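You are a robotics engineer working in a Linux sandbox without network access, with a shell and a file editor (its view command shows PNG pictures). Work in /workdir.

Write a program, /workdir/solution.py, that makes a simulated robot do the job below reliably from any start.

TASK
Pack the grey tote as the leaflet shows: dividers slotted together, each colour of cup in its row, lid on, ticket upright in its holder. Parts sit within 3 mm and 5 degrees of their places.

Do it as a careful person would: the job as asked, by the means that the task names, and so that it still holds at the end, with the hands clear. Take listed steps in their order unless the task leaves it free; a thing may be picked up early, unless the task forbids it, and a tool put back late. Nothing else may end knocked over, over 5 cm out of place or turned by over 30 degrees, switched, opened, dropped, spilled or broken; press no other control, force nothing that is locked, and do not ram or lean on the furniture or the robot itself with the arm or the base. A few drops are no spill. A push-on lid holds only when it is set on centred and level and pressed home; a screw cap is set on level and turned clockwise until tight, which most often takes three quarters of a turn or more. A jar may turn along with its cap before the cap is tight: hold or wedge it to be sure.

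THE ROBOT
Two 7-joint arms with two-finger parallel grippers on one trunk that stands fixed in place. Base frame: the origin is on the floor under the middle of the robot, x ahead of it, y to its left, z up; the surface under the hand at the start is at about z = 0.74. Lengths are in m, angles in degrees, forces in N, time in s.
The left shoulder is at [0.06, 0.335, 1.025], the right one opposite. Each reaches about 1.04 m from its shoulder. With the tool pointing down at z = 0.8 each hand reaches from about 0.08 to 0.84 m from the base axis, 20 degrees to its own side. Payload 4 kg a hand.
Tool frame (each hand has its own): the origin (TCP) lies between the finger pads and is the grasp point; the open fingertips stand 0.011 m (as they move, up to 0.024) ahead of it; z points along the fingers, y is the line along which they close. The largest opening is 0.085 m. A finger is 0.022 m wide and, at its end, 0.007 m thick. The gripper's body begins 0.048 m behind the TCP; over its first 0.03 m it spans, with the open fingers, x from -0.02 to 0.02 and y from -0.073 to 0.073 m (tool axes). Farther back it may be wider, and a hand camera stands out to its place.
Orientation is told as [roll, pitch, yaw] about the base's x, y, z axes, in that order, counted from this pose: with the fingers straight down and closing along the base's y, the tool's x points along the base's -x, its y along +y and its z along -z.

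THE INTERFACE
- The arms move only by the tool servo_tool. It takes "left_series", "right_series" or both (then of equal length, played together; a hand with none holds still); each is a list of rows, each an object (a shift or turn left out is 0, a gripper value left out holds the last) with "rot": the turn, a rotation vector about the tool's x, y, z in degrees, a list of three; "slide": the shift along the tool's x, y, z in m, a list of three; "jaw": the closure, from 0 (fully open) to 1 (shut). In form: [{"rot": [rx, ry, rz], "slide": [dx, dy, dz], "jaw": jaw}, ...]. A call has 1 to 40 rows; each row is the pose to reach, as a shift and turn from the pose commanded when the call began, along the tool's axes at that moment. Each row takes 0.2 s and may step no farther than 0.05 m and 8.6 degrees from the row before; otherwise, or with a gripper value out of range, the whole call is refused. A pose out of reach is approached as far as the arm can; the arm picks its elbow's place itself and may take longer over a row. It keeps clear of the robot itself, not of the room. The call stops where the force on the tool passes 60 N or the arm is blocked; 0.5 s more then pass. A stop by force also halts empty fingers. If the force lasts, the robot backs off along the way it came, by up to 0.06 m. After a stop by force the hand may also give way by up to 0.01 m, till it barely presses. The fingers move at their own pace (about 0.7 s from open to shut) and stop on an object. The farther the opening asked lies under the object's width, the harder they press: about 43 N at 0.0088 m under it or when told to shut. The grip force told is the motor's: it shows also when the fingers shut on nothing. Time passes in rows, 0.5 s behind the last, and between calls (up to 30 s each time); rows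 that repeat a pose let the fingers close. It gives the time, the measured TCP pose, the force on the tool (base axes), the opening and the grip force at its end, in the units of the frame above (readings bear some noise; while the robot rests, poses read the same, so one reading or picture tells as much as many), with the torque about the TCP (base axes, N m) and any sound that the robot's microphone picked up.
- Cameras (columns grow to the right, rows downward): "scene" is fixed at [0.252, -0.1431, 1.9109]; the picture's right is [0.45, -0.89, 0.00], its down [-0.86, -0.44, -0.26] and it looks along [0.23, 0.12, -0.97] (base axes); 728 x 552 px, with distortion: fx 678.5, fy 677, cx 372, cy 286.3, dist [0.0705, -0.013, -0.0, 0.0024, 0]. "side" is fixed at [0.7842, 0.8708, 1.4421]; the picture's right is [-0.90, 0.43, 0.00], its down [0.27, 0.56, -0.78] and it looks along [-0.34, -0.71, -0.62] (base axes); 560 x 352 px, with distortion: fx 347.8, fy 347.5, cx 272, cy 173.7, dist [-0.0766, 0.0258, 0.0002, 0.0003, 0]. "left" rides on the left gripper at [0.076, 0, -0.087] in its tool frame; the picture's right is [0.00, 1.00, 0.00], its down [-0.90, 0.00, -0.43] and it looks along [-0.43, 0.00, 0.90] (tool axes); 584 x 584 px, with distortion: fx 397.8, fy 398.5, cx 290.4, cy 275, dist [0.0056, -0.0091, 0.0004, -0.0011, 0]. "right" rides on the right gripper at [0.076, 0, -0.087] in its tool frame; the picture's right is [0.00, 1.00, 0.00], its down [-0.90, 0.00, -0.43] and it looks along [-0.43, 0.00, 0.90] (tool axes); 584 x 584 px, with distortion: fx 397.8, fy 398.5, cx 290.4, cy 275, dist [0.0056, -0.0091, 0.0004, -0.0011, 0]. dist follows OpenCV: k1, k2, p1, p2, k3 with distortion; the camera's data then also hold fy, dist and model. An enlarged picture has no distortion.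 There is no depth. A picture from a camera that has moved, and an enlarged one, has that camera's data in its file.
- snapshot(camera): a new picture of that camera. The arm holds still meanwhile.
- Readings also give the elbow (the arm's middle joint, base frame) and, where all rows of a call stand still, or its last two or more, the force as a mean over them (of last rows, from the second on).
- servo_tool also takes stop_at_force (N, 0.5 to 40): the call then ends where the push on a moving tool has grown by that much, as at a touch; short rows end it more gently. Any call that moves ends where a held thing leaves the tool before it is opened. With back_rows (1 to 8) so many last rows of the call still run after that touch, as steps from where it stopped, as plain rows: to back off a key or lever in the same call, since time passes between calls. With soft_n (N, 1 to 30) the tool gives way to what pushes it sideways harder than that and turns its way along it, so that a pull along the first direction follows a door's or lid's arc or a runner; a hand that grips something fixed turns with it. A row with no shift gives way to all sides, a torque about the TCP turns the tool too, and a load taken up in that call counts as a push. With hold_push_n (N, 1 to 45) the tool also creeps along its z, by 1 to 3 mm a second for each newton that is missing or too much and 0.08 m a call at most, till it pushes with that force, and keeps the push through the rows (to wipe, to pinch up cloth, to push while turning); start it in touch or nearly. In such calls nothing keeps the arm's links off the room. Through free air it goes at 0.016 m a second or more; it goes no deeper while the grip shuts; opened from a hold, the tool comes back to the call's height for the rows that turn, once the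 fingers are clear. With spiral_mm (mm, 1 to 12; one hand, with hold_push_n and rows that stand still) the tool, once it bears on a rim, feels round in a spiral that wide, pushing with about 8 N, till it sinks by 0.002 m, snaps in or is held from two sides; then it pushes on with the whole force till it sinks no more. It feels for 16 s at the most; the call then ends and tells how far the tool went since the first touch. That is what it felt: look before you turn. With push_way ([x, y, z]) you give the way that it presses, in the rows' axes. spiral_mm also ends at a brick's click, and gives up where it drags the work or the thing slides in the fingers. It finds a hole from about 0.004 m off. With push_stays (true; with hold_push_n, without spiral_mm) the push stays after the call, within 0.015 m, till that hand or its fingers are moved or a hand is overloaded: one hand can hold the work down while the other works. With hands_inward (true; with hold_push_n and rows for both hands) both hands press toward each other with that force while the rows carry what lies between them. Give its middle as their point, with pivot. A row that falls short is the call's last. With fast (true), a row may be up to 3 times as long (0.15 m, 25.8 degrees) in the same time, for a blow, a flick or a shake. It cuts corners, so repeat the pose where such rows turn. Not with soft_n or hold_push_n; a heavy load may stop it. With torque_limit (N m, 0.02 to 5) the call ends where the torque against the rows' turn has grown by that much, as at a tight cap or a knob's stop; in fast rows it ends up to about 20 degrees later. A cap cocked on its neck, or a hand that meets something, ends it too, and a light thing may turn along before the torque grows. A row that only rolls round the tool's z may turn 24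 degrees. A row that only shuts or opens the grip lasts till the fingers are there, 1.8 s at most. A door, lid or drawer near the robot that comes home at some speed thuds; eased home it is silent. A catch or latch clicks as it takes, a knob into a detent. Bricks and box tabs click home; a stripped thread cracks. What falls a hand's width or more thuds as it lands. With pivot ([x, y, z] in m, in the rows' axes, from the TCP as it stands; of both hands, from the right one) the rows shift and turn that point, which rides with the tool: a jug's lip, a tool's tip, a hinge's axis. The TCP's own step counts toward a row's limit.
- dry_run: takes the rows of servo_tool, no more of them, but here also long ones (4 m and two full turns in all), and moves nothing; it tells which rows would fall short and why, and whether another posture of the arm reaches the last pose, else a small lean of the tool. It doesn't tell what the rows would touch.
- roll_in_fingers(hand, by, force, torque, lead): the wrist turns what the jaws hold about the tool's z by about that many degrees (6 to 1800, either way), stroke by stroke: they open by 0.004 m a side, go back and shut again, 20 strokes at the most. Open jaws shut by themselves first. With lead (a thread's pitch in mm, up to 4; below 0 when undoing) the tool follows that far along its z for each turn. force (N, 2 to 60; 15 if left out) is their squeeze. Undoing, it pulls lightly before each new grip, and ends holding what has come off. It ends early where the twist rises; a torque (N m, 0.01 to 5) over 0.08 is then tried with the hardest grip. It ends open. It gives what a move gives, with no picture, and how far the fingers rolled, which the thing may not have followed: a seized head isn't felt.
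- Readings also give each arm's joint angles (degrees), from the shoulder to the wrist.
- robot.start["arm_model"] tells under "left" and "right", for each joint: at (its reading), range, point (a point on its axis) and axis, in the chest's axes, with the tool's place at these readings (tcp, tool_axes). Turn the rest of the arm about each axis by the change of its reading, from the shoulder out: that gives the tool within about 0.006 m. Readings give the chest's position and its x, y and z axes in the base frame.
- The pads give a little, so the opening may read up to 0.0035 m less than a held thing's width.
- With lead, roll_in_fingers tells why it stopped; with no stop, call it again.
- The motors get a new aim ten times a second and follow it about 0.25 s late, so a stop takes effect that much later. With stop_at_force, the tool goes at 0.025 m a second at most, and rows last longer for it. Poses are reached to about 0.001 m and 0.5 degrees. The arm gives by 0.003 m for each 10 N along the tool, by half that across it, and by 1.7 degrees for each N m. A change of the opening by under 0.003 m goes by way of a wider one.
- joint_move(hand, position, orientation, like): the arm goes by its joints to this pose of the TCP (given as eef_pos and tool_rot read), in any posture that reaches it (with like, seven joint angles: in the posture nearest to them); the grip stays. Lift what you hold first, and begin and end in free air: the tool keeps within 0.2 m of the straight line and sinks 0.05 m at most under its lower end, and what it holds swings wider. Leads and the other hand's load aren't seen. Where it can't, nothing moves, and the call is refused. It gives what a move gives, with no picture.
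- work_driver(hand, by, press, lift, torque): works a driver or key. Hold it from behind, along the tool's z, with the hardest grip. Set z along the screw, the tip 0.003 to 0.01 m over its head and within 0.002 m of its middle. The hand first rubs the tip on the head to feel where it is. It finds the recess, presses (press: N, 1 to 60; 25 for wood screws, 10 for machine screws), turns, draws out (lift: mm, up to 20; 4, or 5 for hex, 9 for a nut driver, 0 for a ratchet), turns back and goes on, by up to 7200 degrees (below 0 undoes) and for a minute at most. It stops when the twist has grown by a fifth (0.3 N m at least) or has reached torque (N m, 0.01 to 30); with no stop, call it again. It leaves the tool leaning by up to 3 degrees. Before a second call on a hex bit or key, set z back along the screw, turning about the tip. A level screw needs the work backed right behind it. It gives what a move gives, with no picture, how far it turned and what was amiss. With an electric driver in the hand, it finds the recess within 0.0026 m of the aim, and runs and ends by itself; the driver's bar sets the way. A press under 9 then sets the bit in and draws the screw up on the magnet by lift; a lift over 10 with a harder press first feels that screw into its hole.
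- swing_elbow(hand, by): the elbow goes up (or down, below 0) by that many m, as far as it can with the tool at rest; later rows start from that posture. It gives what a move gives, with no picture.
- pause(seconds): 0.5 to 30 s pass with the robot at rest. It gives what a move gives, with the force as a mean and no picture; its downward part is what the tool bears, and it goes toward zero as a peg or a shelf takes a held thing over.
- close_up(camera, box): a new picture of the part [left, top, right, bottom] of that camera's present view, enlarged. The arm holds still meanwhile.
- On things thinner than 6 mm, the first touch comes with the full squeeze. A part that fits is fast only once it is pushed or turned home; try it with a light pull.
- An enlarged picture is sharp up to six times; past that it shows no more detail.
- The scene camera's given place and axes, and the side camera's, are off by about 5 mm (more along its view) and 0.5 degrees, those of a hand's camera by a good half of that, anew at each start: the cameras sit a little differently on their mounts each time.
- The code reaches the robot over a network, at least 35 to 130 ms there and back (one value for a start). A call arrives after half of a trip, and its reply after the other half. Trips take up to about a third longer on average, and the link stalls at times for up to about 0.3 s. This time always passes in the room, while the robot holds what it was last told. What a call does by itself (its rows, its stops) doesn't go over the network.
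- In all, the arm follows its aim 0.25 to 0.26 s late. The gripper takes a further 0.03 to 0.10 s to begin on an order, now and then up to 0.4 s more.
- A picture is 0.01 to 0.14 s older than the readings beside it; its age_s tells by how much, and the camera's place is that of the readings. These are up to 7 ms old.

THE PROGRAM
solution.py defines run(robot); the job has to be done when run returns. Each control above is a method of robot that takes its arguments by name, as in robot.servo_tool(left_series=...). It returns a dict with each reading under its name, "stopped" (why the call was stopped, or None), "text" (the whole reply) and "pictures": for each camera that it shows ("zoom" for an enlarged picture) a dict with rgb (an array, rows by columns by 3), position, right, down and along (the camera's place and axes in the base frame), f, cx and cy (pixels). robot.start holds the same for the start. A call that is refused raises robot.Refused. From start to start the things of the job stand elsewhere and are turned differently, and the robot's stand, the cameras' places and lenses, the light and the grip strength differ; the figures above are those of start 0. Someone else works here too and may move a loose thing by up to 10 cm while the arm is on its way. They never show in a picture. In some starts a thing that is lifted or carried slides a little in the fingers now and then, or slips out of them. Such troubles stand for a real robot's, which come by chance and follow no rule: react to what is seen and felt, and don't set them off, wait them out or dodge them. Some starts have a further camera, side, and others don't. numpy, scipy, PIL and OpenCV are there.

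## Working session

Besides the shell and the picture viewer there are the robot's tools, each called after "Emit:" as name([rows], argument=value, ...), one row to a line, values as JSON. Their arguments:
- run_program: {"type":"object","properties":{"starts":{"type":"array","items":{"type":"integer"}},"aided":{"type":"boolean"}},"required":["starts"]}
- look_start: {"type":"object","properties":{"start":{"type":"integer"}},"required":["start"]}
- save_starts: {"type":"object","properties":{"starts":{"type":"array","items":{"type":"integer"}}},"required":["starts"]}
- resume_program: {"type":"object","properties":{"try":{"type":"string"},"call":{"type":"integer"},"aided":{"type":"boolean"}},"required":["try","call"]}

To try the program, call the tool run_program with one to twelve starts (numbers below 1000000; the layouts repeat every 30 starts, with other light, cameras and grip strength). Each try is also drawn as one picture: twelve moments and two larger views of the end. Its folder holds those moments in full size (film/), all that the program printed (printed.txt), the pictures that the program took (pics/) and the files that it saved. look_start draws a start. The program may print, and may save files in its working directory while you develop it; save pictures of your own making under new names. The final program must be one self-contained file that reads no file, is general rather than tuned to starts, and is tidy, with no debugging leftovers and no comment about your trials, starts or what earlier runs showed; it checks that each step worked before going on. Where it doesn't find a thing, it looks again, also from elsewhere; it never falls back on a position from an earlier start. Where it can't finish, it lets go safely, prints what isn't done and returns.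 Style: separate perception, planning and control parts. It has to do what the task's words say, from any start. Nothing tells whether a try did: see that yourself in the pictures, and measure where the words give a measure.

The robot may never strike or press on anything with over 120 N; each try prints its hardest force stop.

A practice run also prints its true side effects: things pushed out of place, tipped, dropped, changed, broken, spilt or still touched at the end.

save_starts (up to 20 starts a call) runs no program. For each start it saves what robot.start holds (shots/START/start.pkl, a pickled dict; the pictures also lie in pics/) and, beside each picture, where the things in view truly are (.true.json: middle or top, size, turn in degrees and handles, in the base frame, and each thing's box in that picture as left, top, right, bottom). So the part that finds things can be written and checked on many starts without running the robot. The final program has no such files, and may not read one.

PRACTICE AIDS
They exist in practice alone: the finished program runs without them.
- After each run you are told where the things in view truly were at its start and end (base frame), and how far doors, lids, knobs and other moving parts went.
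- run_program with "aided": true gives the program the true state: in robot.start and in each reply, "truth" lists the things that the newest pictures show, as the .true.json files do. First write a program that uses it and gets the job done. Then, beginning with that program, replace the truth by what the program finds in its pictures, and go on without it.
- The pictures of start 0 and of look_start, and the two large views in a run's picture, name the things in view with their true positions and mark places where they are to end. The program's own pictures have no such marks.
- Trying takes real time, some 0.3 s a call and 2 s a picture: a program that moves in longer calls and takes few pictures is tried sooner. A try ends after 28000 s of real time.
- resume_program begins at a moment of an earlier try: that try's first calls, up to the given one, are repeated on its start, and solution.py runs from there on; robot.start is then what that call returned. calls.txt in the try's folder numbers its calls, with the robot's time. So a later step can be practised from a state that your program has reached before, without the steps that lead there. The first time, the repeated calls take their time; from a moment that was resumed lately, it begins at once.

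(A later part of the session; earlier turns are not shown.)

```bash
cd /workdir && cat src/c_find.py
```

```text
# ------------------------------------------------------ seeking from above


class Ground:
    """A level grid on which pictures are laid flat to seek shapes in them."""

    def __init__(self, middle=(0.66, 0.0), span=(0.48, 0.80), cell=2 * MM):
        self.cell = cell
        self.shape = tuple(fft.next_fast_len(int(2 * half / cell)) for half in span)
        self.origin = np.array(middle[:2]) - np.array(self.shape) * cell / 2
        self.places = self.origin + np.moveaxis(np.indices(self.shape), 0, -1) * cell

    def field(self, views, height, feature):
        """A feature of the flattened pictures, as a mean over those that show the place."""
        points = np.dstack([self.places, np.full(self.shape, height)])
        total, count = 0, 0
        for view in views:
            pixels = view.project(points)
            shown = cv2.erode(view.shows(pixels).astype(np.float32), None)
            total, count = total + feature(view.sample(view.rgb, pixels)) * shown, count + shown
        return total / np.maximum(count, 1)

    def match(self, values, points, weights, yaws, turning=False):
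        """Best score and yaw, at each place, of a template of weighted points.

        With turning, values and weights are edge directions as doubled angles.
        """
        spectrum = fft.fft2(values.astype(np.complex64))
        best, best_yaw = np.full(self.shape, -np.inf), np.zeros(self.shape)
        for yaw in yaws:
            cells = np.round(Pose.flat(0, 0, 0, yaw)(points)[:, :2] / self.cell).astype(int) % self.shape
            kernel = np.zeros(self.shape, np.complex64)
            np.add.at(kernel, tuple(cells.T), weights * (np.exp(2j * yaw) if turning else 1))
            score = fft.ifft2(spectrum * fft.fft2(kernel).conj()).real
            best_yaw[score > best] = yaw
            best = np.maximum(best, score)
        return best, best_yaw

    def peaks(self, score, yaw, least, spacing, most):
        """The best separate places of a match, as level poses on the table."""
        score, found = score.copy(), []
        while len(found) < most and score.max() > least:
            cell = np.unravel_index(score.argmax(), self.shape)
            found.append(Pose.flat(*self.places[cell], TABLE, yaw[cell]))
            score[norm(self.places - self.places[cell]) < spacing] = -np.inf
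        return found

    def seek_outline(self, views, height, edges, yaws, least, spacing, most):
        """Level poses at which the pictures show these edges at this height."""
        directions = -(edges[:, 1, 0] + 1j * edges[:, 1, 1]) ** 2 / len(edges)
        matched = self.match(self.field(views, height, edge_directions), edges[:, 0], directions, yaws, True)
        return self.peaks(*matched, least, spacing, most)


def edge_directions(rgb):
    slope = (cv2.Sobel(rgb, -1, 0, 1, scale=1 / 8) + 1j * cv2.Sobel(rgb, -1, 1, 0, scale=1 / 8))
    doubled = (slope ** 2).mean(-1)
    doubled *= 1 / (np.abs(doubled) + 30)
    return cv2.GaussianBlur(doubled.real, (0, 0), 0.8) + 1j * cv2.GaussianBlur(doubled.imag, (0, 0), 0.8)


def paleness(rgb):
    return np.clip((rgb.min(-1) - 70) / 50, 0, 1)


def yellowness(rgb):
    return np.clip(((rgb[..., :2].min(-1) - rgb[..., 2]) / (rgb.sum(-1) + 30) - 0.16) / 0.08, 0, 1)


def pale_ridges(rgb):
    pale = np.ascontiguousarray(rgb.min(-1))
    return np.clip(cv2.morphologyEx(pale, cv2.MORPH_TOPHAT, np.ones((5, 5))) / (pale + 10) / 0.4, 0, 1)


def median_colour(views, points):
    colours = np.concatenate([view.colours(points) for view in views])
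    return np.median(colours, 0) if len(colours) >= 4 else np.full(3, np.nan)


def patch(size, height, middle=(0, 0), count=6):
    """A small level grid of points."""
    ticks = np.linspace(-0.5, 0.5, count)
    return np.array([(middle[0] + u * size[0], middle[1] + v * size[1], height) for u in ticks for v in ticks])


# ------------------------------------------------------------ tote and lid

BOX_OUTLINE = np.concatenate([edges for _, edges in rectangle(TOTE, 0)])
HALF_CIRCLE = np.arange(0, 180, 2.5) * DEG


def handle_contrast(views, lid):
    """Brightness of the place of a lid's handle against the lid around it."""
    handle = median_colour(views, lid(patch(HANDLE * 0.6, LID[2] + HANDLE[2])))
    around = median_colour(views, lid(np.concatenate([patch((0.12, 0.02), LID[2], (0, y)) for y in (-0.05, 0.05)])))
    return handle.mean() / around.mean()


def find_tote(views, ground, lid=None, yaws=HALF_CIRCLE):
    """The open tote's pose; which way round it stands is left open."""
    best, spread = (0.6, None), slack(10, 10, 3, 0.05, 0.05, 3)
    for guess in ground.seek_outline(views, TABLE + TOTE[2], BOX_OUTLINE, yaws, 0.12, 0.05, 6):
        if lid is None or norm((guess.p - lid.pose.p)[:2]) > 0.15:
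            fits = [fit_edges([view], tote_edges, guess, spread, 10) for view in views]
            support = sum(fit.support * fit.shown for fit in fits) / (sum(fit.shown for fit in fits) + 25)
            if support > best[0]:
                best = support, max(fits, key=lambda fit: fit.support * fit.shown).pose
    return best[1] and Pose.flat(*best[1].p[:2], TABLE, best[1].yaw)


def holder_darkness(views, tote):
    """How dark the place of the ticket holder is against what lies beside it; None if unseen."""
    ratios = []
    for view in views:
        if tote.local(view.camera.p)[1] < HOLDER_LOW[1] - 0.03:
            middle, beside = (
                median_colour([view], tote([(x, y * MM, HOLDER_HIGH[2]) for x in xs for y in (-92, -93, -94)])).mean()
                for xs in (np.linspace(-0.025, 0.025, 8), (-0.06, -0.05, -0.042, 0.042, 0.05, 0.06)))
            ratios.append(middle / beside)
    return np.nanmedian(ratios) if np.isfinite(ratios).any() else None


def find_lid(views):
    guesses = Ground(cell=3 * MM).seek_outline(views, TABLE + BOARD + LID[2], BOX_OUTLINE, HALF_CIRCLE, 0.15, 0.05, 6)
    fits = [fit_edges(views, lid_edges, guess.shifted(Z * BOARD), slack(10, 10, 4, 2, 2, 3), 10) for guess in guesses]
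    fits = [fit for fit in fits if fit.good(0.4, 60) and handle_contrast(views, fit.pose) < 0.6]
    return Part("lid", max(fits, key=lambda fit: fit.support).pose) if fits else None


def find_leaflet(views):
    """The middle of the leaflet's foot, x pointing the way that it leans."""
    white = np.percentile([view.rgb.min(-1) for view in views], 98)

    def paperiness(rgb):
        return np.clip((rgb.min(-1) / white - 0.55) / 0.25, 0, 1)

    half = LEAFLET[1] / 2
    paper = patch((0.02, 2 * half - 0.01), 0, (0.018, 0), 12)
    front = patch((0.02, 2 * half), 0, (-0.018, 0), 12)
    ends = np.concatenate([patch((0.02, 0.02), 0, (0.005, side * (half + 0.025))) for side in (-1, 1)])
    weights = np.repeat([1 / len(paper), -0.8 / len(front), -0.2 / len(ends)], [len(paper), len(front), len(ends)])
    ground = Ground(cell=4 * MM)
    matched = ground.match(ground.field(views, TABLE + 5 * MM, paperiness), np.concatenate([paper, front, ends]),
                           weights, np.arange(-40, 41, 2) * DEG)
    face = np.array([(up, y, up) for up in np.linspace(0.05, 0.5, 8) for y in np.linspace(-0.48, 0.48, 20)]) * LEAFLET
    return next((foot for foot in ground.peaks(*matched, 0.45, 0.1, 3)
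                 if seen_share(views, foot(face)[None], paperiness)[0] > 0.5), None)


# ---------------------------------------------------- dividers and ticket


def find_standing_dividers(views, ground):
    """The dividers that stand on the board: light lines of the right length at their height."""
    ridges = ground.field(views, TABLE + BOARD + LONG[2], pale_ridges).astype(np.float32)
    count, labels = cv2.connectedComponents((ridges > 0.55).astype(np.uint8))
    along, tries = np.arange(-0.24, 0.24, MM), []
    for label in np.flatnonzero(np.bincount(labels.ravel(), minlength=count) > 20)[1:]:
        way, middle = cv2.fitLine(ground.places[labels == label], cv2.DIST_HUBER, 0, MM, 0.001).reshape(2, 2)
        for yaw in heading(way) + np.arange(-2, 2.1, 0.5) * DEG:
            places = middle + along[:, None] * level(yaw)[:2]
            profile = View.sample(ridges, ((places - ground.origin) / ground.cell)[:, ::-1]) - 0.4
            for kind, size in DIVIDERS.items():
                sums = np.convolve(profile, np.ones(round((size[0] - 2 * CHAMFER) / MM)), "same")
                tries.append((sums.max(), kind, Pose.flat(*places[sums.argmax()], TABLE + BOARD, yaw)))
    tried, found = [], []
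    for score, kind, guess in sorted(tries, key=lambda item: -item[0]):
        if score > 35 and all((np.abs(other.local(guess.p))[:2] > (0.2, 0.015)).any() for other in tried):
            tried.append(guess)
            fit = fit_edges(views, strip_edges(DIVIDERS[kind]), guess, slack(4, 3, 1, 0.1, 0.3, 2), 4)
            if fit.good(0.45, 60) and seen_share(views, fit.pose(patch((0.15, 0.04), 0))[None], woodiness)[0] > 0.3:
                found.append(Part(kind, fit.pose))
    return found


def find_standing_ticket(views, ground):
    middle = TABLE + BOARD + TICKET[2] / 2
    yellow = cv2.GaussianBlur(ground.field(views, middle, yellowness), (0, 0), 3)
    face = np.array([(x, 0, z) for x in np.linspace(-26, 26, 6) for z in np.linspace(16, 66, 6)]) * MM
    around = np.array([(x, 0, z) for x, z in [(s * 36, z) for s in (-1, 1) for z in (20, 35, 50, 65)]
                       + [(x, 77) for x in (-25, -10, 10, 25)]]) * MM
    shifts, fits = level_shifts(0.024, 0.002), []
    for spot in ground.peaks(yellow, 0 * yellow, 0.08, 0.06, 3):
        best = 0.15, None
        for yaw in HALF_CIRCLE[::2]:
            pose = Pose.flat(*spot.p[:2], TABLE + BOARD, yaw)
            score = (seen_share(views, pose(face) + shifts[:, None], yellowness)
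                     - seen_share(views, pose(around) + shifts[:, None], yellowness))
            if score.max() > best[0]:
                best = score.max(), pose.shifted(shifts[score.argmax()])
        if best[1]:
            fits.append((best[0], fit_ticket(views, ticket_edges, best[1], slack(5, 5, 1, 2, 0.3, 5))))
    return Part("ticket", max(fits, key=lambda item: item[0] * item[1].support)[1].pose) if fits else None


def fit_ticket(views, model, guess, spread):
    """Fits the ticket to its yellow patch first, as its print and the wood have edges of their own."""
    patches = [view.silhouette(yellowness, guess(SOLIDS["ticket"][0])) for view in views]
    rough = fit_edges(patches, model, guess, spread, 20)
    return replace(rough, pose=fit_edges(views, model, rough.pose, slack(0.5, 0.5, 0.5, 0.5, 0.2, 0.5), 2).pose)


def upright_grid(xs, zs):
    return np.array([(x, 0, z) for x in xs for z in zs]) * MM


# Points of a plate's notches or label, and plain points to compare them with.
MARKS = {"long divider": (upright_grid((-58, 0, 58), range(23, 35, 2)), upright_grid((-46, -12, 12, 46), range(23, 35, 2))),
         "short divider": (upright_grid((-29, 29), range(2, 14, 2)), upright_grid((-41, -17, 17, 41), range(2, 14, 2))),
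         "ticket": (upright_grid(range(-20, 21, 2), (25, 28, 31)), upright_grid((-24, -5, 0, 5, 24), (8, 12, 16)))}


def mark_contrast(views, kind, pose):
    """How clearly the marks that tell a plate's top from its bottom are seen at this pose."""
    facing = [view for view in views if abs(unit(pose.local(view.camera.p))[1]) > 0.3]
    contrasts = [np.abs(np.log(np.divide(*(median_colour([view], pose(points)) + 10 for points in MARKS[kind])))).max()
                 for view in facing]
    return np.nanmax(contrasts + [0.0])


def divider_guesses(views, kind, region, known):
    """Likely poses: each long band in the first view is tried at all heights and slants in the others."""
    size, top, soft = PLATES[kind], views[0], [view.blurred(2.0) for view in views]
    bands = [np.concatenate([edges for _, edges in rectangle(np.array([size[0], width * MM, 0]), 0)]) for width in (4, 18, 33)]
    guesses = []
    for band in bands:
        for hint in region.seek_outline([top.without(*known)], TABLE + 0.03, band, HALF_CIRCLE, 0.15, 0.012, 3):
            hint, tries = hint.shifted(Z * 0.03), []
            ray = (top.camera.p - hint.p) / (top.camera.p - hint.p)[2]
            shifts = np.array([ray * up + hint.R[:, 1] * aside for up in range(-28, 50, 4) for aside in (-5, 0, 5)]) * MM
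            for roll, pitch in itertools.product(np.arange(-75, 91, 15) * DEG, signed(0, 4, 8, 13, 18)):
                pose = hint @ Pose(R=turn(Y * pitch) @ turn(X * roll)) @ Pose(-Z * size[2] / 2)
                scores = scan(soft, plate_edges(kind), pose, shifts) - 0.1 * abs(pitch)
                scores[pose(SOLIDS[kind][0])[:, 2].min() + shifts[:, 2] < TABLE - 4 * MM] = 0
                tries.append((scores.max(), pose.shifted(shifts[scores.argmax()])))
            guesses += [pose for _, pose in sorted(tries, key=lambda item: -item[0])[:3]]
    return guesses


def fit_divider(views, kind, guess):
    model, shifts = plate_edges(kind), np.arange(-25, 26)[:, None] * MM
    pose = fit_edges(views, model, guess, slack(1, 4, 4, 8, 3, 2), 6).pose
    shifts = shifts * pose.R[:, 0]
    return fit_edges(views, model, pose.shifted(shifts[scan(views, model, pose, shifts).argmax()]), slack(2, 2, 2, 4, 1, 1), 4)


def fit_stray_ticket(views, region):
    spots = region.peaks(cv2.GaussianBlur(region.field(views[:1], TABLE + 0.02, yellowness), (0, 0), 8),
                         np.zeros(region.shape), 0.05, 1, 1)
    fits = []
    for spot in spots:
        patches = [view.silhouette(yellowness, spot(corners((-0.04, -0.04, 0), (0.04, 0.04, 0.07)))) for view in views]
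        for yaw, (roll, height) in itertools.product(HALF_CIRCLE[::12], ((90, 10), (60, 25), (120, 25), (0, 43))):
            guess = Pose(spot.p + Z * height * MM, turn(Z * yaw) @ turn(X * roll * DEG)) @ Pose(-Z * TICKET[2] / 2)
            fits.append(fit_edges(patches, ticket_edges, guess, slack(20, 20, 20, 20, 20, 20), 40))
    return fits


def find_stray_plate(views, kind, spot, others, known):
    """A plate in any pose near the spot that is none of the other plates; known solids are passed over."""
    region, size = Ground(spot, (0.22, 0.22)), PLATES[kind]
    if kind == "ticket":
        fits = fit_stray_ticket(views, region)
    else:
        fits = [fit_divider(views, kind, guess) for guess in divider_guesses(views, kind, region, known)]
    for fit in sorted(fits, key=lambda fit: -fit.support):
        ways_up = [fit.pose, fit.pose @ Pose(Z * size[2], turn(Y * np.pi))]
        part = Part(kind, max(ways_up, key=lambda pose: mark_contrast(views, kind, pose)))
        print('     ', round(fit.support, 2), fit.shown, np.round(part.middle * 1000), round(part.pose.tilt / DEG), np.round([mark_contrast(views, kind, p) for p in ways_up], 2)) if DEBUG else 0
        apart = all((np.abs(other.pose.local(part.middle) - Z * size[2] / 2) > (0.1, 0.005, 0.012)).any() for other in others)
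        if fit.good(0.5, 120) and apart and mark_contrast(views, kind, part.pose) > 0.2:
            return part
    return None
DEBUG = 0

def seen_share(views, points, feature):
    """Mean of a colour feature over each row of points, where they are shown."""
    total, count = 0, 1e-6
    for view in views:
        pixels = view.project(points)
        shown = view.shows(pixels)
        total, count = total + (feature(view.sample(view.rgb, pixels)) * shown).sum(1), count + shown.sum(1)
    return total / count


# -------------------------------------------------------------------- cups

SURE = 0.55
CUP_MIDDLE = Z * CUP_HEIGHT / 2
ON_ITS_SIDE = Pose((0, 0, 21.5 * MM), turn(Y * 87 * DEG)) @ Pose(-CUP_MIDDLE)
UPSIDE_DOWN = Pose(Z * CUP_HEIGHT, turn(Y * np.pi))
CUP_SIDE = np.concatenate([
    line((a[0] - CUP_HEIGHT / 2, side * a[1], 0), (b[0] - CUP_HEIGHT / 2, side * b[1], 0), trim=MM)
    for a, b in (((0, 0), CUP_PROFILE[0]), CUP_PROFILE[[1, 2]], CUP_PROFILE[[2, 3]], CUP_PROFILE[[3, 5]],
                 (CUP_PROFILE[5], (CUP_HEIGHT, 0))) for side in (-1, 1)])


def colour_name(rgb):
    red, green, blue = rgb / rgb.sum()
    if blue - max(red, green) > 0.1:
        return "blue"
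    if green - (red + blue) / 2 > 0.038 and green > red:
        return "green"
    return "white" if max(red, green, blue) - min(red, green, blue) < 0.085 else None


def paired_colours(views, pixel_pairs):
    """Colours at two sets of pixels in each view, where it shows both of a pair."""
    pairs = []
    for view in views:
        pixels = np.stack(pixel_pairs(view), 1)
        pairs.append(view.sample(view.rgb, pixels)[view.shows(pixels).all(1)])
    return np.moveaxis(np.concatenate(pairs), 1, 0)


def rim_evidence(views, pose):
    """Colour of a standing cup, and the share of its rim that is lighter than the hollow."""
    rings = [pose(circle(radius * MM, CUP_HEIGHT, 48)) for radius in (21.7, 17.5)]
    rim, hollow = paired_colours(views, lambda view: [view.project(points) for points in rings])
    if len(rim) < 20:
        return None, 0.0
    return colour_name(np.median(rim + hollow, 0)), np.mean(rim.max(1) > 1.1 * hollow.max(1))


def body_evidence(views, pose):
    """Colour of a cup seen from outside, and how well its body stands out as one patch."""
    def inside_and_outside(view):
        border, middle = view.project(pose(outline(view, pose, CUP_POINTS)[:, 0])), view.project(pose(CUP_MIDDLE))
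        return [middle + (border - middle) * share for share in (0.72, 1.2)]

    inside, outside = (np.log(colours + 12) for colours in paired_colours(views, inside_and_outside))
    if len(inside) < 25:
        return None, 0.0
    name = colour_name(np.exp(np.median(inside, 0)) - 12)
    gain = inside - outside
    if name == "blue":
        return name, np.mean(gain[:, 2] - gain[:, 0] > 0.3)
    greener = (gain[:, 1] - gain[:, 0] > 0.25) & (name == "green")
    return name, np.mean(greener | (gain[:, 1:].mean(1) > 0.15))


def cup_slack(pose):
    return slack(3, 5, 5, 8, 2, 0.01) if 1 < pose.tilt < 2 else slack(5, 5, 4, 0.3, 0.3, 0.01)


def scanned(views, model, poses, span):
    """Each pose at its best small level shift, the best borne out first."""
    nearest = min(norm(view.camera.p - poses[0].p) for view in views)
    shifts, tries = level_shifts(span, np.clip(nearest / 200, MM, 2 * MM)), []
    for pose in poses:
        scores = scan(views, model, pose, shifts)
        tries.append((scores.max(), pose.shifted(shifts[scores.argmax()])))
    return [pose for _, pose in sorted(tries, key=lambda item: -item[0])]


def standing_cup(views, spot, span=0.008, levels=(TABLE, TABLE + BOARD)):
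    """Colour, pose and certainty of a cup that stands near this spot, on one of the levels."""
    guesses = [scanned(views, cup_rim_edges, [Pose((*spot[:2], height))], span)[0] for height in levels]
    fit = max((fit_edges(views, cup_rim_edges, guess, slack(5, 5, 0.2, 0.05, 0.05, 0.01), 4) for guess in guesses),
              key=lambda fit: fit.support)
    colour, evidence = rim_evidence(views, fit.pose)
    return colour, fit.pose, evidence * fit.support ** 0.5


def fallen_cup(views, guesses, span=0.008, reaches=(4,)):
    fits = [fit_edges(views, cup_edges, guess, cup_slack(guess), reach)
            for guess in scanned(views, cup_edges, guesses, span)[:3] for reach in reaches]
    fit = max(fits, key=lambda fit: fit.support)
    colour, evidence = body_evidence(views, fit.pose)
    return colour, fit.pose, evidence * fit.support ** 0.5


def find_cups(views, ground, hidden=()):
    """The cups on the table, but for those whose image falls on one of the hidden solids."""
    sights = [view.without(*hidden) for view in views]
    rim = ring((CUP_RADIUS + CUP_BORE) / 2, 0)
    spots = ground.seek_outline(views, TABLE + BOARD / 2 + CUP_HEIGHT, rim, [0], 0.22, 0.03, 40)
    spots += ground.seek_outline(views, TABLE + CUP_RADIUS, CUP_SIDE, np.arange(0, 360, 15) * DEG, 0.28, 0.03, 40)
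    fallen = [UPSIDE_DOWN] + [Pose.flat(0, 0, 0, yaw * DEG) @ ON_ITS_SIDE for yaw in range(0, 360, 15)]
    found = []
    for spot in spots:
        foot = Pose(spot.p + Z * BOARD / 2)
        probe = foot(circle(0.008, 0.7 * CUP_HEIGHT, 4))
        showing = [view for view, sight in zip(views, sights) if sight.shows(view.project(probe)).all()]
        if showing and all(norm(foot(CUP_MIDDLE) - pose(CUP_MIDDLE)) > 0.03 for _, pose, score in found if score > 0.7):
            found.append(standing_cup(showing, foot.p))
            if found[-1][2] < 0.6:
                found.append(fallen_cup(showing, [foot @ rest for rest in fallen]))
    cups = []
    for colour, pose, score in sorted(found, key=lambda item: -item[2]):
        if colour and score > SURE and all(norm(pose(CUP_MIDDLE) - cup.middle) > 0.038 for cup in cups):
            cups.append(Part("cup", pose, colour))
    return cups


# ------------------------------------------------------------- the table top


def woodiness(rgb):
    return np.clip(((rgb[..., 0] - rgb[..., 2]) / (rgb.sum(-1) + 30) - 0.03) / 0.04, 0, 1)


def blueness(rgb):
    return np.clip(((rgb[..., 2] - rgb[..., :2].max(-1)) / (rgb.sum(-1) + 30) - 0.08) / 0.04, 0, 1)


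def disc(radius, cell):
    return cv2.getStructuringElement(cv2.MORPH_ELLIPSE, (2 * round(radius / cell) + 1,) * 2)


def find_cloth(views):
    """Places that are covered by blue cloth."""
    ground = Ground()
    blue = (ground.field(views, TABLE + 0.02, blueness) > 0.4).astype(np.uint8)
    wide = cv2.morphologyEx(blue, cv2.MORPH_OPEN, disc(0.04, ground.cell))
    return ground.places[cv2.dilate(wide, disc(0.015, ground.cell)) > 0]


def find_flats(views, things):
    """Spots, among these points of things on the table, that lie wholly on a board or wholly off it."""
    ground = Ground(cell=5 * MM)
    wood, seen = (ground.field(views, TABLE + BOARD / 2, feature) for feature in (woodiness, lambda rgb: 1))
    among = np.zeros(ground.shape, np.uint8)
    cells = np.round((things[:, :2] - ground.origin) / ground.cell).astype(np.int32)
    cv2.fillConvexPoly(among, cv2.convexHull(cells[:, ::-1].copy()), 1)
    flats = []
    for height, even in ((TABLE + BOARD, wood > 0.7), (TABLE, wood < 0.2)):
        inside = cv2.erode(among * even * (seen > 0), disc(0.035, ground.cell)) > 0
        flats += [np.append(place, height) for place in ground.places[::6, ::6][inside[::6, ::6]]]
    return flats


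# ------------------------------------------------------- measuring close by

MODELS = {"long divider": strip_edges(LONG), "short divider": strip_edges(SHORT),
          "lid": lid_edges, "ticket": ticket_edges}


def remeasure_cup(cup, views):
    if cup.upright:
        levels = (TABLE + TOTE_FLOOR,) if cup.place else (TABLE, TABLE + BOARD)
        colour, pose, score = standing_cup(views, cup.pose.p, 0.012, levels)
        pose = Pose.flat(*pose.p, cup.pose.yaw)
    else:
        turned = [Pose(cup.middle, turn(Z * angle * DEG)) @ Pose(-cup.middle) @ cup.pose for angle in (0, -12, 12)]
        colour, pose, score = fallen_cup(views, turned, 0.012, (4, 12))
    return pose if colour == cup.colour and score > (SURE if cup.upright else SURE / 2) else None


def remeasure_divider(divider, views):
    """The first view has to show the divider whole, since only its ends tell where its middle is."""
    guess, model = divider.pose, MODELS[divider.kind]
    if not divider.place:
        seen = [part.pose for part in find_standing_dividers(views[:1], Ground(guess.p, (0.25, 0.25)))
                if part.kind == divider.kind and (np.abs(guess.local(part.pose.p)) < (0.08, 0.01, 1)).all()]
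        if not seen:
            return None
        guess = Pose.flat(*seen[0].p, guess.yaw + wrap(seen[0].yaw - guess.yaw, np.pi))
    fit = fit_edges(views, model, guess, slack(4, 3, 0.7, 0.1, 0.2, 2), 5)
    return fit.pose if fit.good(0.45) else None


def remeasure_lid(lid, views):
    fit = fit_edges(views, lid_edges, scanned(views[:1], lid_edges, [lid.pose], 0.008)[0], slack(5, 5, 3, 1.5, 1.5, 2), 6)
    return fit.pose if fit.good(0.45) else None


def remeasure_ticket(ticket, views):
    """The first two views have to show its faces."""
    fit = fit_ticket(views[:2], ticket_top_edges if ticket.place else ticket_edges, ticket.pose, slack(8, 8, 1, 3, 0.3, 6))
    return fit.pose if fit.good(0.4) else None


def remeasure(part, views):
    """The part's pose from close views, the last of which must bear it out; None if it is not there."""
    pose = {"cup": remeasure_cup, "lid": remeasure_lid, "ticket": remeasure_ticket}.get(
        part.kind, remeasure_divider)(part, views)
    model = MODELS.get(part.kind, cup_rim_edges if part.upright else cup_edges)
    last = pose and fit_edges(views[-1:], model, pose, slack(1.5, 1.5, 1.5, 1, 1, 1.5), 6)
    return pose if last and (last.shown < 15 or last.support > 0.35) else None


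def track_tote(views, tote, covered):
    """The tote's pose if it stands about where it stood, else None; covered tells that its lid is on."""
    model, frame = (lid_edges, LID_PLACE) if covered else (tote_edges, Pose())
    fit = fit_edges(views, model, tote @ frame, slack(1.5, 1.5, 0.3, 0.03, 0.03, 0.7), 9)
    return Pose.flat(*fit.pose.p[:2], TABLE, fit.pose.yaw) if fit.good(0.55, 12) else None


def find_packed(part, views, place):
    """The pose of a part that should be at this place in the tote; None if it is not there."""
    if part.kind == "cup":
        colour, pose, score = standing_cup(views, place.p, 0.006, place.p[2:])
        return Pose(pose.p, place.R) if colour == part.colour and score > 0.45 else None
    if part.kind in DIVIDERS:
        rises = Z * np.arange(-2, 30, 0.5)[:, None] * MM
        scores = scan(views, MODELS[part.kind], place, rises) - rises[:, 2]
        fit = fit_edges(views, MODELS[part.kind], place.shifted(rises[scores.argmax()]), slack(0.3, 0.2, 3, 0.1, 2, 0.1), 5)
    elif part.kind == "lid":
        fit = fit_edges(views, lid_edges, place, slack(3, 3, 4, 3, 3, 3), 10)
    else:
        fit = fit_ticket(views, ticket_top_edges, place, slack(2, 1, 8, 3, 3, 1))
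    return fit.pose if fit.good(0.45) else None


def held_cup(view, expected):
    """The pose of a cup that hangs on the fingers, as far as it can be made out."""
    fit = fit_edges([view], cup_edges, expected, slack(2, 1, 3, 1.5, 1.5, 0.01), 12)
    return fit.pose if fit.good(0.3) else expected
```

```bash
cd /workdir && cat src/e_plan.py
```

```text
# ================================================================= planning
# -------------------------------------------------------------------- reach

SHOULDERS = {"left": np.array([0.06, 0.335, 1.025]), "right": np.array([0.06, -0.335, 1.025])}
UPPER_ARM, FOREARM, WRIST = 0.421, 0.3143, 0.3095
CRUISE = TABLE + 0.09


def opposite(side):
    return "right" if side == "left" else "left"


def wrist(tool):
    return tool.p - WRIST * tool.R[:, 2]


def strain(side, tool, give=0.0):
    """How awkward a tool pose is for an arm with its elbow up: 0 is easy, inf is out of reach."""
    arm = wrist(tool) - SHOULDERS[side]
    length = norm(arm)
    if not 0.258 - 0.01 * give < length < 0.732 + 0.002 * give:
        return np.inf
    way = arm / length
    along = (UPPER_ARM ** 2 - FOREARM ** 2 + length ** 2) / (2 * length)
    forearm = unit(arm - way * along - unit(Z - way[2] * way) * np.sqrt(UPPER_ARM ** 2 - along ** 2))
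    x, y, z = forearm @ tool.R
    bend, roll = np.arccos(np.clip(z, -1, 1)) / DEG, abs(np.arctan2(y, x)) / DEG
    square = unit(tool.R @ (y, -x, 0)) @ unit(np.array([-way[1], way[0], 0]))
    if not 18 - 10 * give < bend < 110 + 5 * give or roll > 145 + 25 * give or square < 0.35 - 0.3 * give:
        return np.inf
    return (max(0, length - 0.70) * 30 + max(0, 0.30 - length) * 15 + max(0, roll - 90) / 70
            + max(0, bend - 100) / 20 + max(0, 35 - bend) / 30 + max(0, 0.8 - square))


def bearing(side, tool):
    """Heading from the shoulder to the wrist."""
    return heading(wrist(tool) - SHOULDERS[side])


def pointing(twist, lean=(0, 0, 0)):
    """Tool axes: pointing down, twisted about the vertical, then leant."""
    return turn(lean) @ turn(Z * twist) @ DOWN


def lean_and_twist(side, tool):
    """Inverse of pointing; the twist is unwrapped to the range that the wrist can roll through."""
    lean = swing(Z, -tool.R[:, 2])
    twist, ahead = heading((turn(-lean) @ tool.R @ DOWN)[:, 0]), bearing(side, tool)
    return lean, ahead + (twist - ahead) % (2 * np.pi)


def path(side, start, twist, goals, stride, swivel):
    """Tool poses, no farther apart than stride and swivel, from a start with about this twist by way of the goals."""
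    lean, start_twist = lean_and_twist(side, start)
    here = np.array([*start.p, *lean, twist + wrap(start_twist - twist)])
    for goal in goals:
        lean, twist = lean_and_twist(side, goal)
        leg = np.array([*goal.p, *lean, twist]) - here
        count = max(1, int(np.ceil(max(norm(leg[:3]) / stride, (norm(leg[3:6]) + abs(leg[6])) / swivel))))
        for _ in range(count):
            here = here + leg / count
            yield Pose(here[:3], pointing(here[6], here[3:6]))


PARKS = {"left": Pose((0.28, 0.58, 1.0), pointing(225 * DEG)), "right": Pose((0.36, -0.38, 0.98), pointing(170 * DEG))}

# ---------------------------------------------------------------- clearance


def cloud(points, spacing):
    """Points along all lines between the corners of a convex thing."""
    lines = [np.linspace(a, b, int(norm(b - a) / spacing) + 2) for a, b in itertools.combinations(points, 2)]
    lines = np.concatenate(lines)
    return lines[np.unique(np.round(lines / spacing), axis=0, return_index=True)[1]]


@functools.lru_cache(maxsize=None)
def hand_clouds(opening):
    """Points of the fingers and of the rest of the hand."""
    parts = hand_parts(opening)
    return [np.concatenate([np.concatenate([part, cloud(part, spacing)]) for part in group])
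            for group, spacing in ((parts[:4], 4 * MM), (parts[4:], 10 * MM))]


def bulk(opening, load=None):
    """Points of the hand and of the part that it holds, whose pose is in the tool frame."""
    held = [] if load is None else [points if load.kind == "cup" else cloud(points, 0.015) for points in load.solids]
    return np.concatenate(hand_clouds(round(opening, 2)) + held)


class Terrain:
    """The height of what stands on the table, with margins of several widths.

    Room to the right of the last cup is not counted on, so the wrist stays left of border.
    """

    CELL, LOW, SHAPE = 2 * MM, np.array([0.1, -0.9]), (560, 900)
    MARGINS = (1, 2, 4, 8, 14)

    def __init__(self, solids, leaflet, cloth, border):
        height = np.zeros(self.SHAPE, np.float32)
        for points in sorted(solids, key=lambda points: points[:, 2].max()):
            outline = cv2.convexHull(self.cells(points)[:, ::-1].astype(np.int32))
            cv2.fillConvexPoly(height, outline, float(points[:, 2].max()))
        if len(cloth):
            cells = tuple(self.cells(cloth).T)
            height[cells] = np.maximum(height[cells], TABLE + 0.045)
        if leaflet is not None:
            places = self.LOW + np.moveaxis(np.indices(self.SHAPE), 0, -1) * self.CELL
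            local = (places - leaflet.p[:2]) @ leaflet.R[:2, :2]
            under = (local[..., 0] > -0.005) & (local[..., 0] < 0.2) & (np.abs(local[..., 1]) < LEAFLET[1] / 2 + 0.01)
            slope = TABLE + np.minimum((local[..., 0] + 0.012) / LEAFLET[0], 1.05) * LEAFLET[2]
            height = np.maximum(height, (slope * under).astype(np.float32))
        self.widened = [cv2.dilate(height, disc(margin, 1)) for margin in self.MARGINS]
        self.border = border

    def cells(self, points):
        return np.clip(np.round((points[:, :2] - self.LOW) / self.CELL).astype(int), 0, np.array(self.SHAPE) - 1)

    def room(self, points, floor=CRUISE - 0.01):
        """The widest margin that these points keep from all things; 0 if they touch one or the floor."""
        if points[:, 2].min() < floor:
            return 0.0
        cells, room = tuple(self.cells(points).T), 0.0
        for margin, height in zip(self.MARGINS, self.widened):
            if (points[:, 2] - height[cells]).min() < margin * self.CELL * 0.6:
                break
            room = margin * self.CELL
        return room

    def strain(self, side, tool, give=0.0):
        """An arm's strain, raised where its hand comes near the parked one."""
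        apart = min(norm((point - PARKS[opposite(side)].p)[:2]) for point in (tool.p, wrist(tool)))
        if wrist(tool)[1] < self.border - 0.02 * give or apart < 0.28 - 0.03 * give:
            return np.inf
        return strain(side, tool, give) + 3 * max(0, 0.45 - apart)

    def crowding(self, tool, opening):
        """A cost for a hand that has little room down among the things; inf for none."""
        fingers, body = hand_clouds(opening)
        rooms = self.room(tool(fingers), TABLE + 4 * MM), self.room(tool(body), TABLE + BOARD + 0.01)
        return 2 * MM / rooms[0] + 4 * MM / rooms[1] if min(rooms) else np.inf

    def hover(self, tool, points):
        """The lowest pose straight over this one that is clear of all things."""
        tool = tool.shifted(Z * max(0, CRUISE - tool(points)[:, 2].min()))
        raised = (tool.shifted(Z * height) for height in np.arange(0, 0.08, 0.005))
        return next((pose for pose in raised if self.room(pose(points)) > 0.02), tool)


def route(side, start, twist, goal, terrain, points):
    """Waypoints that take the hand, given as points, to the goal in the clear; None if there are none.

    An arm that begins in a pose which would not be planned gets a short stretch to come out of it.
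    """
    least = max(2 * MM, min(16 * MM, terrain.room(start(points)), terrain.room(goal(points))))
    stretch = 0.15 if terrain.strain(side, start, 0.5) == np.inf else 0.0

    def passable(way):
        return all((norm(step.p - start.p) < stretch or terrain.strain(side, step, 1) < np.inf)
                   and terrain.room(step(points)) >= least for step in path(side, start, twist, way, 0.02, 8 * DEG))

    def raised(pose, height, back=0.0):
        return pose.shifted(Z * max(0, height - pose.p[2]) - level(bearing(side, pose)) * back)

    ways = [[goal]]
    for back in (0, 0.04, 0.12):
        ways += [[raised(start, height, back), raised(goal, height, back), goal] for height in (0.89, 0.94, 1.0)]
    midway = pointing((twist + lean_and_twist(side, goal)[1]) / 2)
    for ahead in ((bearing(side, start) + bearing(side, goal)) / 2, 0):
        middle = SHOULDERS[side] + level(ahead) * 0.48
        ways += [[raised(start, 0.9, back), Pose((*middle[:2], height), midway), raised(goal, 0.9, back), goal]
                 for back in (0, 0.03) for height in (0.93, 1.05)]
    return next(filter(passable, ways), None)


# --------------------------------------------------------------- viewpoints

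SIGHT = CAMERA.R @ unit(np.array([0, -0.22, 1]))


def viewpoints(side, now, target, distance, terrain, points, slant=(0, 0, 0), twists=None):
    """Tool poses, the best first, from which the camera has the target in the free part of its picture.

    slant is the wished level offset of the camera per unit of height over the
    target; twists are the wished twists (the present one if left out).
    """
    wished, back = unit(Z + slant), unit((SHOULDERS[side] - target) * (1, 1, 0))
    present = lean_and_twist(side, now)[1]
    across = np.cross(Z, back)
    ways = [unit(wished + back * b + across * a) for b in (0, 0.2, 0.45, 0.8, 1.3, -0.25) for a in (0, -0.3, 0.3, 0.7)]
    options = []
    for way, roll in itertools.product(ways, np.arange(45, 316, 22.5) * DEG):
        angle = heading(-back) + roll
        axes = pointing(angle, swing(pointing(angle) @ SIGHT, -way))
        tool = Pose(target + way * distance - axes @ CAMERA.p, axes)
        turning = 0.2 * abs(angle - present) if twists is None else min(abs(wrap(angle - np.array(twists))))
        options.append((4 * angle_between(way, wished) + turning + terrain.strain(side, tool), tool))
    options.sort(key=lambda option: option[0])
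    return (tool for cost, tool in options if cost < np.inf and terrain.room(tool(points)) >= 16 * MM)


# ---------------------------------------------------------------- the scene

TOTE_WALLS = [corners(np.where(out > 0, TOTE / 2 - TOTE_WALL, -TOTE / 2) * (1, 1, 0),
                      np.where(out < 0, TOTE_WALL - TOTE / 2, TOTE * (0.5, 0.5, 1))) for out in (X, -X, Y, -Y)]
LEAFLET_WEDGE = np.array([(x, y, z) for x, z in ((0, 0), (1, 1), (1.2, 0)) for y in (-0.5, 0.5)]) * LEAFLET


@dataclass
class Scene:
    """What is known of the table."""
    tote: Pose = None
    leaflet: Pose = None
    loose: list = field(default_factory=list)
    packed: list = field(default_factory=list)
    cloth: np.ndarray = ()
    flats: list = ()
    border: float = -0.4

    @property
    def covered(self):
        return any(part.kind == "lid" for part in self.packed)

    def parts(self, name):
        return [part for part in self.loose if name in (part.name, part.kind)]

    def occupant(self, place):
        return next((part for part in self.packed if part.place is place), None)

    def add(self, part):
        (self.packed if part.place else self.loose).append(part)

    def remove(self, part):
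        (self.packed if part.place else self.loose).remove(part)

    def seated(self, part, within):
        """Whether a packed part's middle lies within this distance of its place, and it stands straight."""
        meant = replace(part, pose=self.tote @ part.place)
        return norm(part.middle - meant.middle) < within and norm(meant.pose.step_to(part.pose)[3:]) < 3.5 * DEG

    def move_tote(self, pose):
        for part in self.packed:
            part.pose = pose @ self.tote.inverse() @ part.pose
        self.tote = pose

    def terrain(self, without=None):
        solids = [points for part in self.loose + self.packed if part is not without for points in part.solids]
        if self.tote is not None:
            solids += [self.tote(points) for points in TOTE_WALLS + [corners(HOLDER_LOW, HOLDER_HIGH)]]
        if self.leaflet is None:
            solids.append(corners((0.7, -0.5, TABLE), (1.2, 0.5, TABLE + LEAFLET[2])))
        return Terrain(solids, self.leaflet, self.cloth, self.border)

    def large_things(self):
        """Solids whose images are not to be searched for cups."""
        things = [part.solids[0] for part in self.parts("lid")]
        things += [] if self.tote is None else [self.tote(corners(*block(TOTE)))]
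        return things + ([] if self.leaflet is None else [self.leaflet(LEAFLET_WEDGE)])


# -------------------------------------------------------------------- grips


@dataclass(eq=False)
class Grip:
    """A way to hold a part: the tool's pose in the part's frame and the fingers' openings."""
    tool: Pose
    free: float
    hold: float
    reads: tuple
    cost: float
    sunk: float = 0.0


def tool_at(spot, behind, pitch, opening):
    """The tool pose, pitched about the closing line, that has the spot so far behind its fingertips."""
    axes = turn(Y * pitch) @ DOWN
    return Pose(spot - axes[:, 2] * (fingertip(opening) - behind), axes)


def edge_grips(top, width, depth, offsets, free, reads):
    """Grips from above on something upright, whose fingertips reach depth under its top."""
    return [Grip(tool_at(np.array([offset, 0, top - depth + 0.011 * abs(np.sin(pitch))]), 0, pitch, width),
                 free, max(0, width - 0.009), reads, 1.5 * abs(pitch) + 25 * abs(offset + 0.008 * np.sin(pitch)))
            for pitch in signed(0, 10, 20, 30, 38) for offset in np.array(offsets) * MM - 0.008 * np.sin(pitch)]


# The cells leave no room for fingers beside a cup, so it goes in on fingers spread within it.
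INNER_GRIPS = [Grip(tool_at(Z * 0.033, 0.0205 - 0.011 * abs(pitch), pitch, 0), 0.0, 0.0167, (0.006, 0.016),
                    3 * abs(pitch), 0.033) for pitch in signed(0, 8, 16)]
OUTER_GRIPS = [Grip(tool_at(Z * 0.03, 0.007, pitch, 0.044), 0.06, 0.038, (0.04, 0.048), 0.5)
               for pitch in signed(0, 20, 33, 45, 57, 70, 87, 110, 135, 155)]
GRIPS = {
    "long divider": edge_grips(LONG[2], LONG[1], 0.024, (0, -25, 25), 0.012, (0.0015, 0.0045)),
    "short divider": edge_grips(SHORT[2], SHORT[1], 0.024, (0,), 0.012, (0.0015, 0.0045)),
    "cup": INNER_GRIPS,
    "lid": edge_grips(LID[2] + HANDLE[2], HANDLE[1], 0.0145, (0, -15, 15), 0.034, (0.011, 0.016)),
    "ticket": edge_grips(TICKET[2], TICKET[1], 0.016, (0,), 0.014, (0.0005, 0.003))}
WALL_GRIPS = [replace(grip, tool=Pose.flat(*(out * (TOTE - TOTE_WALL) / 2), heading(out) + way) @ grip.tool)
              for grip in edge_grips(TOTE[2], TOTE_WALL, 0.013, (0,), 0.014, (0.0015, 0.0045))[:3]
              for out in (X, -X, Y, -Y) for way in signed(90)]
# Not grips, but shut fingertips that rest across a divider's top.
TAMPERS = [Grip(Pose.flat(0, 0, LONG[2], np.pi / 2) @ tool_at(0 * Z, 0, pitch, 0), 0.0, 0.0, (), abs(pitch))
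           for pitch in signed(0, 10, 20)]


def stances(kind, pose):
    """The poses that a part of this kind cannot be told from."""
    count = 16 if kind == "cup" and abs(pose.R[2, 2]) > 0.9 else 2
    return [pose @ Pose.flat(0, 0, 0, 2 * np.pi * k / count) for k in range(count)]


# ---------------------------------------------------------------- transfers


@dataclass
class Transfer:
    """Which arm takes which part with which grip, and the stances in which it is taken and put."""
    cost: float
    side: str
    part: Part
    grip: Grip
    taken: Pose
    put: Pose


def easiest(side, poses, grip, terrain):
    """Cost and choice of the pose in which a part is easiest to get at with this grip."""
    options = []
    for pose in poses:
        tool = pose @ grip.tool
        cost = terrain.strain(side, tool.shifted(Z * 0.08))
        if cost < np.inf:
            options.append((max(cost, terrain.strain(side, tool)), pose))
    best = np.inf, None
    for cost, pose in sorted(options, key=lambda option: option[0]):
        if cost >= best[0] - 0.1:
            break
        best = min(best, (cost + terrain.crowding(pose @ grip.tool, grip.free), pose), key=lambda option: option[0])
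    return best


def plan_transfer(scene, parts, grips, places, failed):
    """The cheapest transfer of one of the parts to one of the places; None if there is none.

    The failed transfers make their like dearer.
    """
    around_places = scene.terrain(without=parts[0] if len(parts) == 1 else None)
    putting = functools.cache(lambda side, grip: easiest(side, places, grip, around_places))
    best = None
    for part in parts:
        terrain = scene.terrain(without=part)
        for side, grip in itertools.product(SHOULDERS, grips):
            cost, taken = easiest(side, stances(part.kind, part.pose), grip, terrain)
            cost += grip.cost + sum(0.3 * (old.side == side) + 0.3 * (old.grip is grip) + 0.5
                                    for old in failed if norm(old.part.middle - part.middle) < 0.02)
            limit = np.inf if best is None else best.cost
            if cost < limit and cost + putting(side, grip)[0] < limit:
                best = Transfer(cost + putting(side, grip)[0], side, part, grip, taken, putting(side, grip)[1])
    return best


def within_reach(scene, tote):
    """Whether all parts could be brought to a tote that stands here, even if it creeps a little."""
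    def serves(side, grip, kind, pose):
        tools = [stance @ grip.tool for stance in stances(kind, pose)]
        return any(max(strain(side, tool), strain(side, tool.shifted(Z * 0.08))) < np.inf for tool in tools)

    places = DIVIDER_PLACES + [("cup", place) for _, place in CUP_PLACES] + [("lid", LID_PLACE), ("ticket", TICKET_PLACE)]
    for kind, place in places:
        sources = [] if kind == "cup" else [part.pose for part in scene.parts(kind) if part.upright]
        for creep in circle(0.012, 0, 3):
            if not any(all(serves(side, grip, kind, pose) for pose in [tote.shifted(creep) @ place] + sources)
                       for grip in GRIPS[kind] for side in SHOULDERS):
                return False
    return True


def plan_haul(scene):
    """A short slide of the tote that brings all of it within reach; None if none is needed or will do."""
    if within_reach(scene, scene.tote):
        return None
    terrain, foot = replace(scene, tote=None).terrain(), cloud(corners(*block(TOTE)), 0.01)
    for length, aside in itertools.product((0.02, 0.032), signed(0, 25, 50)):
        goal = scene.tote.shifted(-level(aside) * length)
        if terrain.room(goal(foot), TABLE - MM) >= 8 * MM and within_reach(scene, goal):
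            hauls = [Transfer(max(easiest(side, [pose], grip, terrain)[0] for pose in (scene.tote, goal))
                              + 10 * norm(np.cross(scene.tote.R @ grip.tool.p, level(aside))[2:]),
                              side, None, grip, scene.tote, goal) for side in SHOULDERS for grip in WALL_GRIPS]
            return min((haul for haul in hauls if haul.cost < np.inf), key=lambda haul: haul.cost, default=None)
    return None


def staging_spots(scene, place):
    """Free flat spots from which a standing cup can be taken to this place, the handiest first."""
    terrain = scene.terrain()
    ways = [(side, grip) for side, grip in itertools.product(SHOULDERS, INNER_GRIPS)
            if easiest(side, stances("cup", place), grip, terrain)[0] < np.inf]
    spots = []
    for spot in scene.flats:
        if terrain.room(spot + circle(0.03, 0.02, 12), TABLE) >= 16 * MM:
            poses = stances("cup", Pose(spot))[::4]
            cost = min((grip.cost + terrain.strain(side, (pose @ grip.tool).shifted(Z * 0.08))
                        for side, grip in ways for pose in poses), default=np.inf)
            spots.append((cost + abs(spot[1] + 0.2), spot))
    chosen = []
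    for cost, spot in sorted(spots, key=lambda item: item[0]):
        if cost < np.inf and len(chosen) < 10 and all(norm(spot - rival) > 0.055 for rival in chosen):
            chosen.append(spot)
    return chosen


def easy_to_stand(pose):
    """Whether an arm can take a cup that lies like this by a grip that also suits it when it stands."""
    tools = [stance @ grip.tool for stance in stances("cup", pose) for grip in OUTER_GRIPS[5:7]]
    return any(tool.R[2, 2] < 0 and strain(side, tool) < 0.2 for tool in tools for side in SHOULDERS)


def plan_staging(scene, cups, place, failed):
    """A transfer that makes one of the cups easier to take to its place; None if there is none."""
    spots = staging_spots(scene, place)
    standing = [pose for spot in spots for pose in stances("cup", Pose(spot))[::2]]
    lying = [Pose.flat(*spot, yaw) @ ON_ITS_SIDE for spot in spots for yaw in signed(30, 90, 125)]
    lying = [stance for pose in lying if easy_to_stand(pose) for stance in stances("cup", pose)]
    upright = [cup for cup in cups if cup.upright]
    return ((upright and plan_transfer(scene, upright, INNER_GRIPS, standing, failed))
            or plan_transfer(scene, cups, OUTER_GRIPS, standing, failed)
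            or plan_transfer(scene, cups, OUTER_GRIPS, lying, failed))
```

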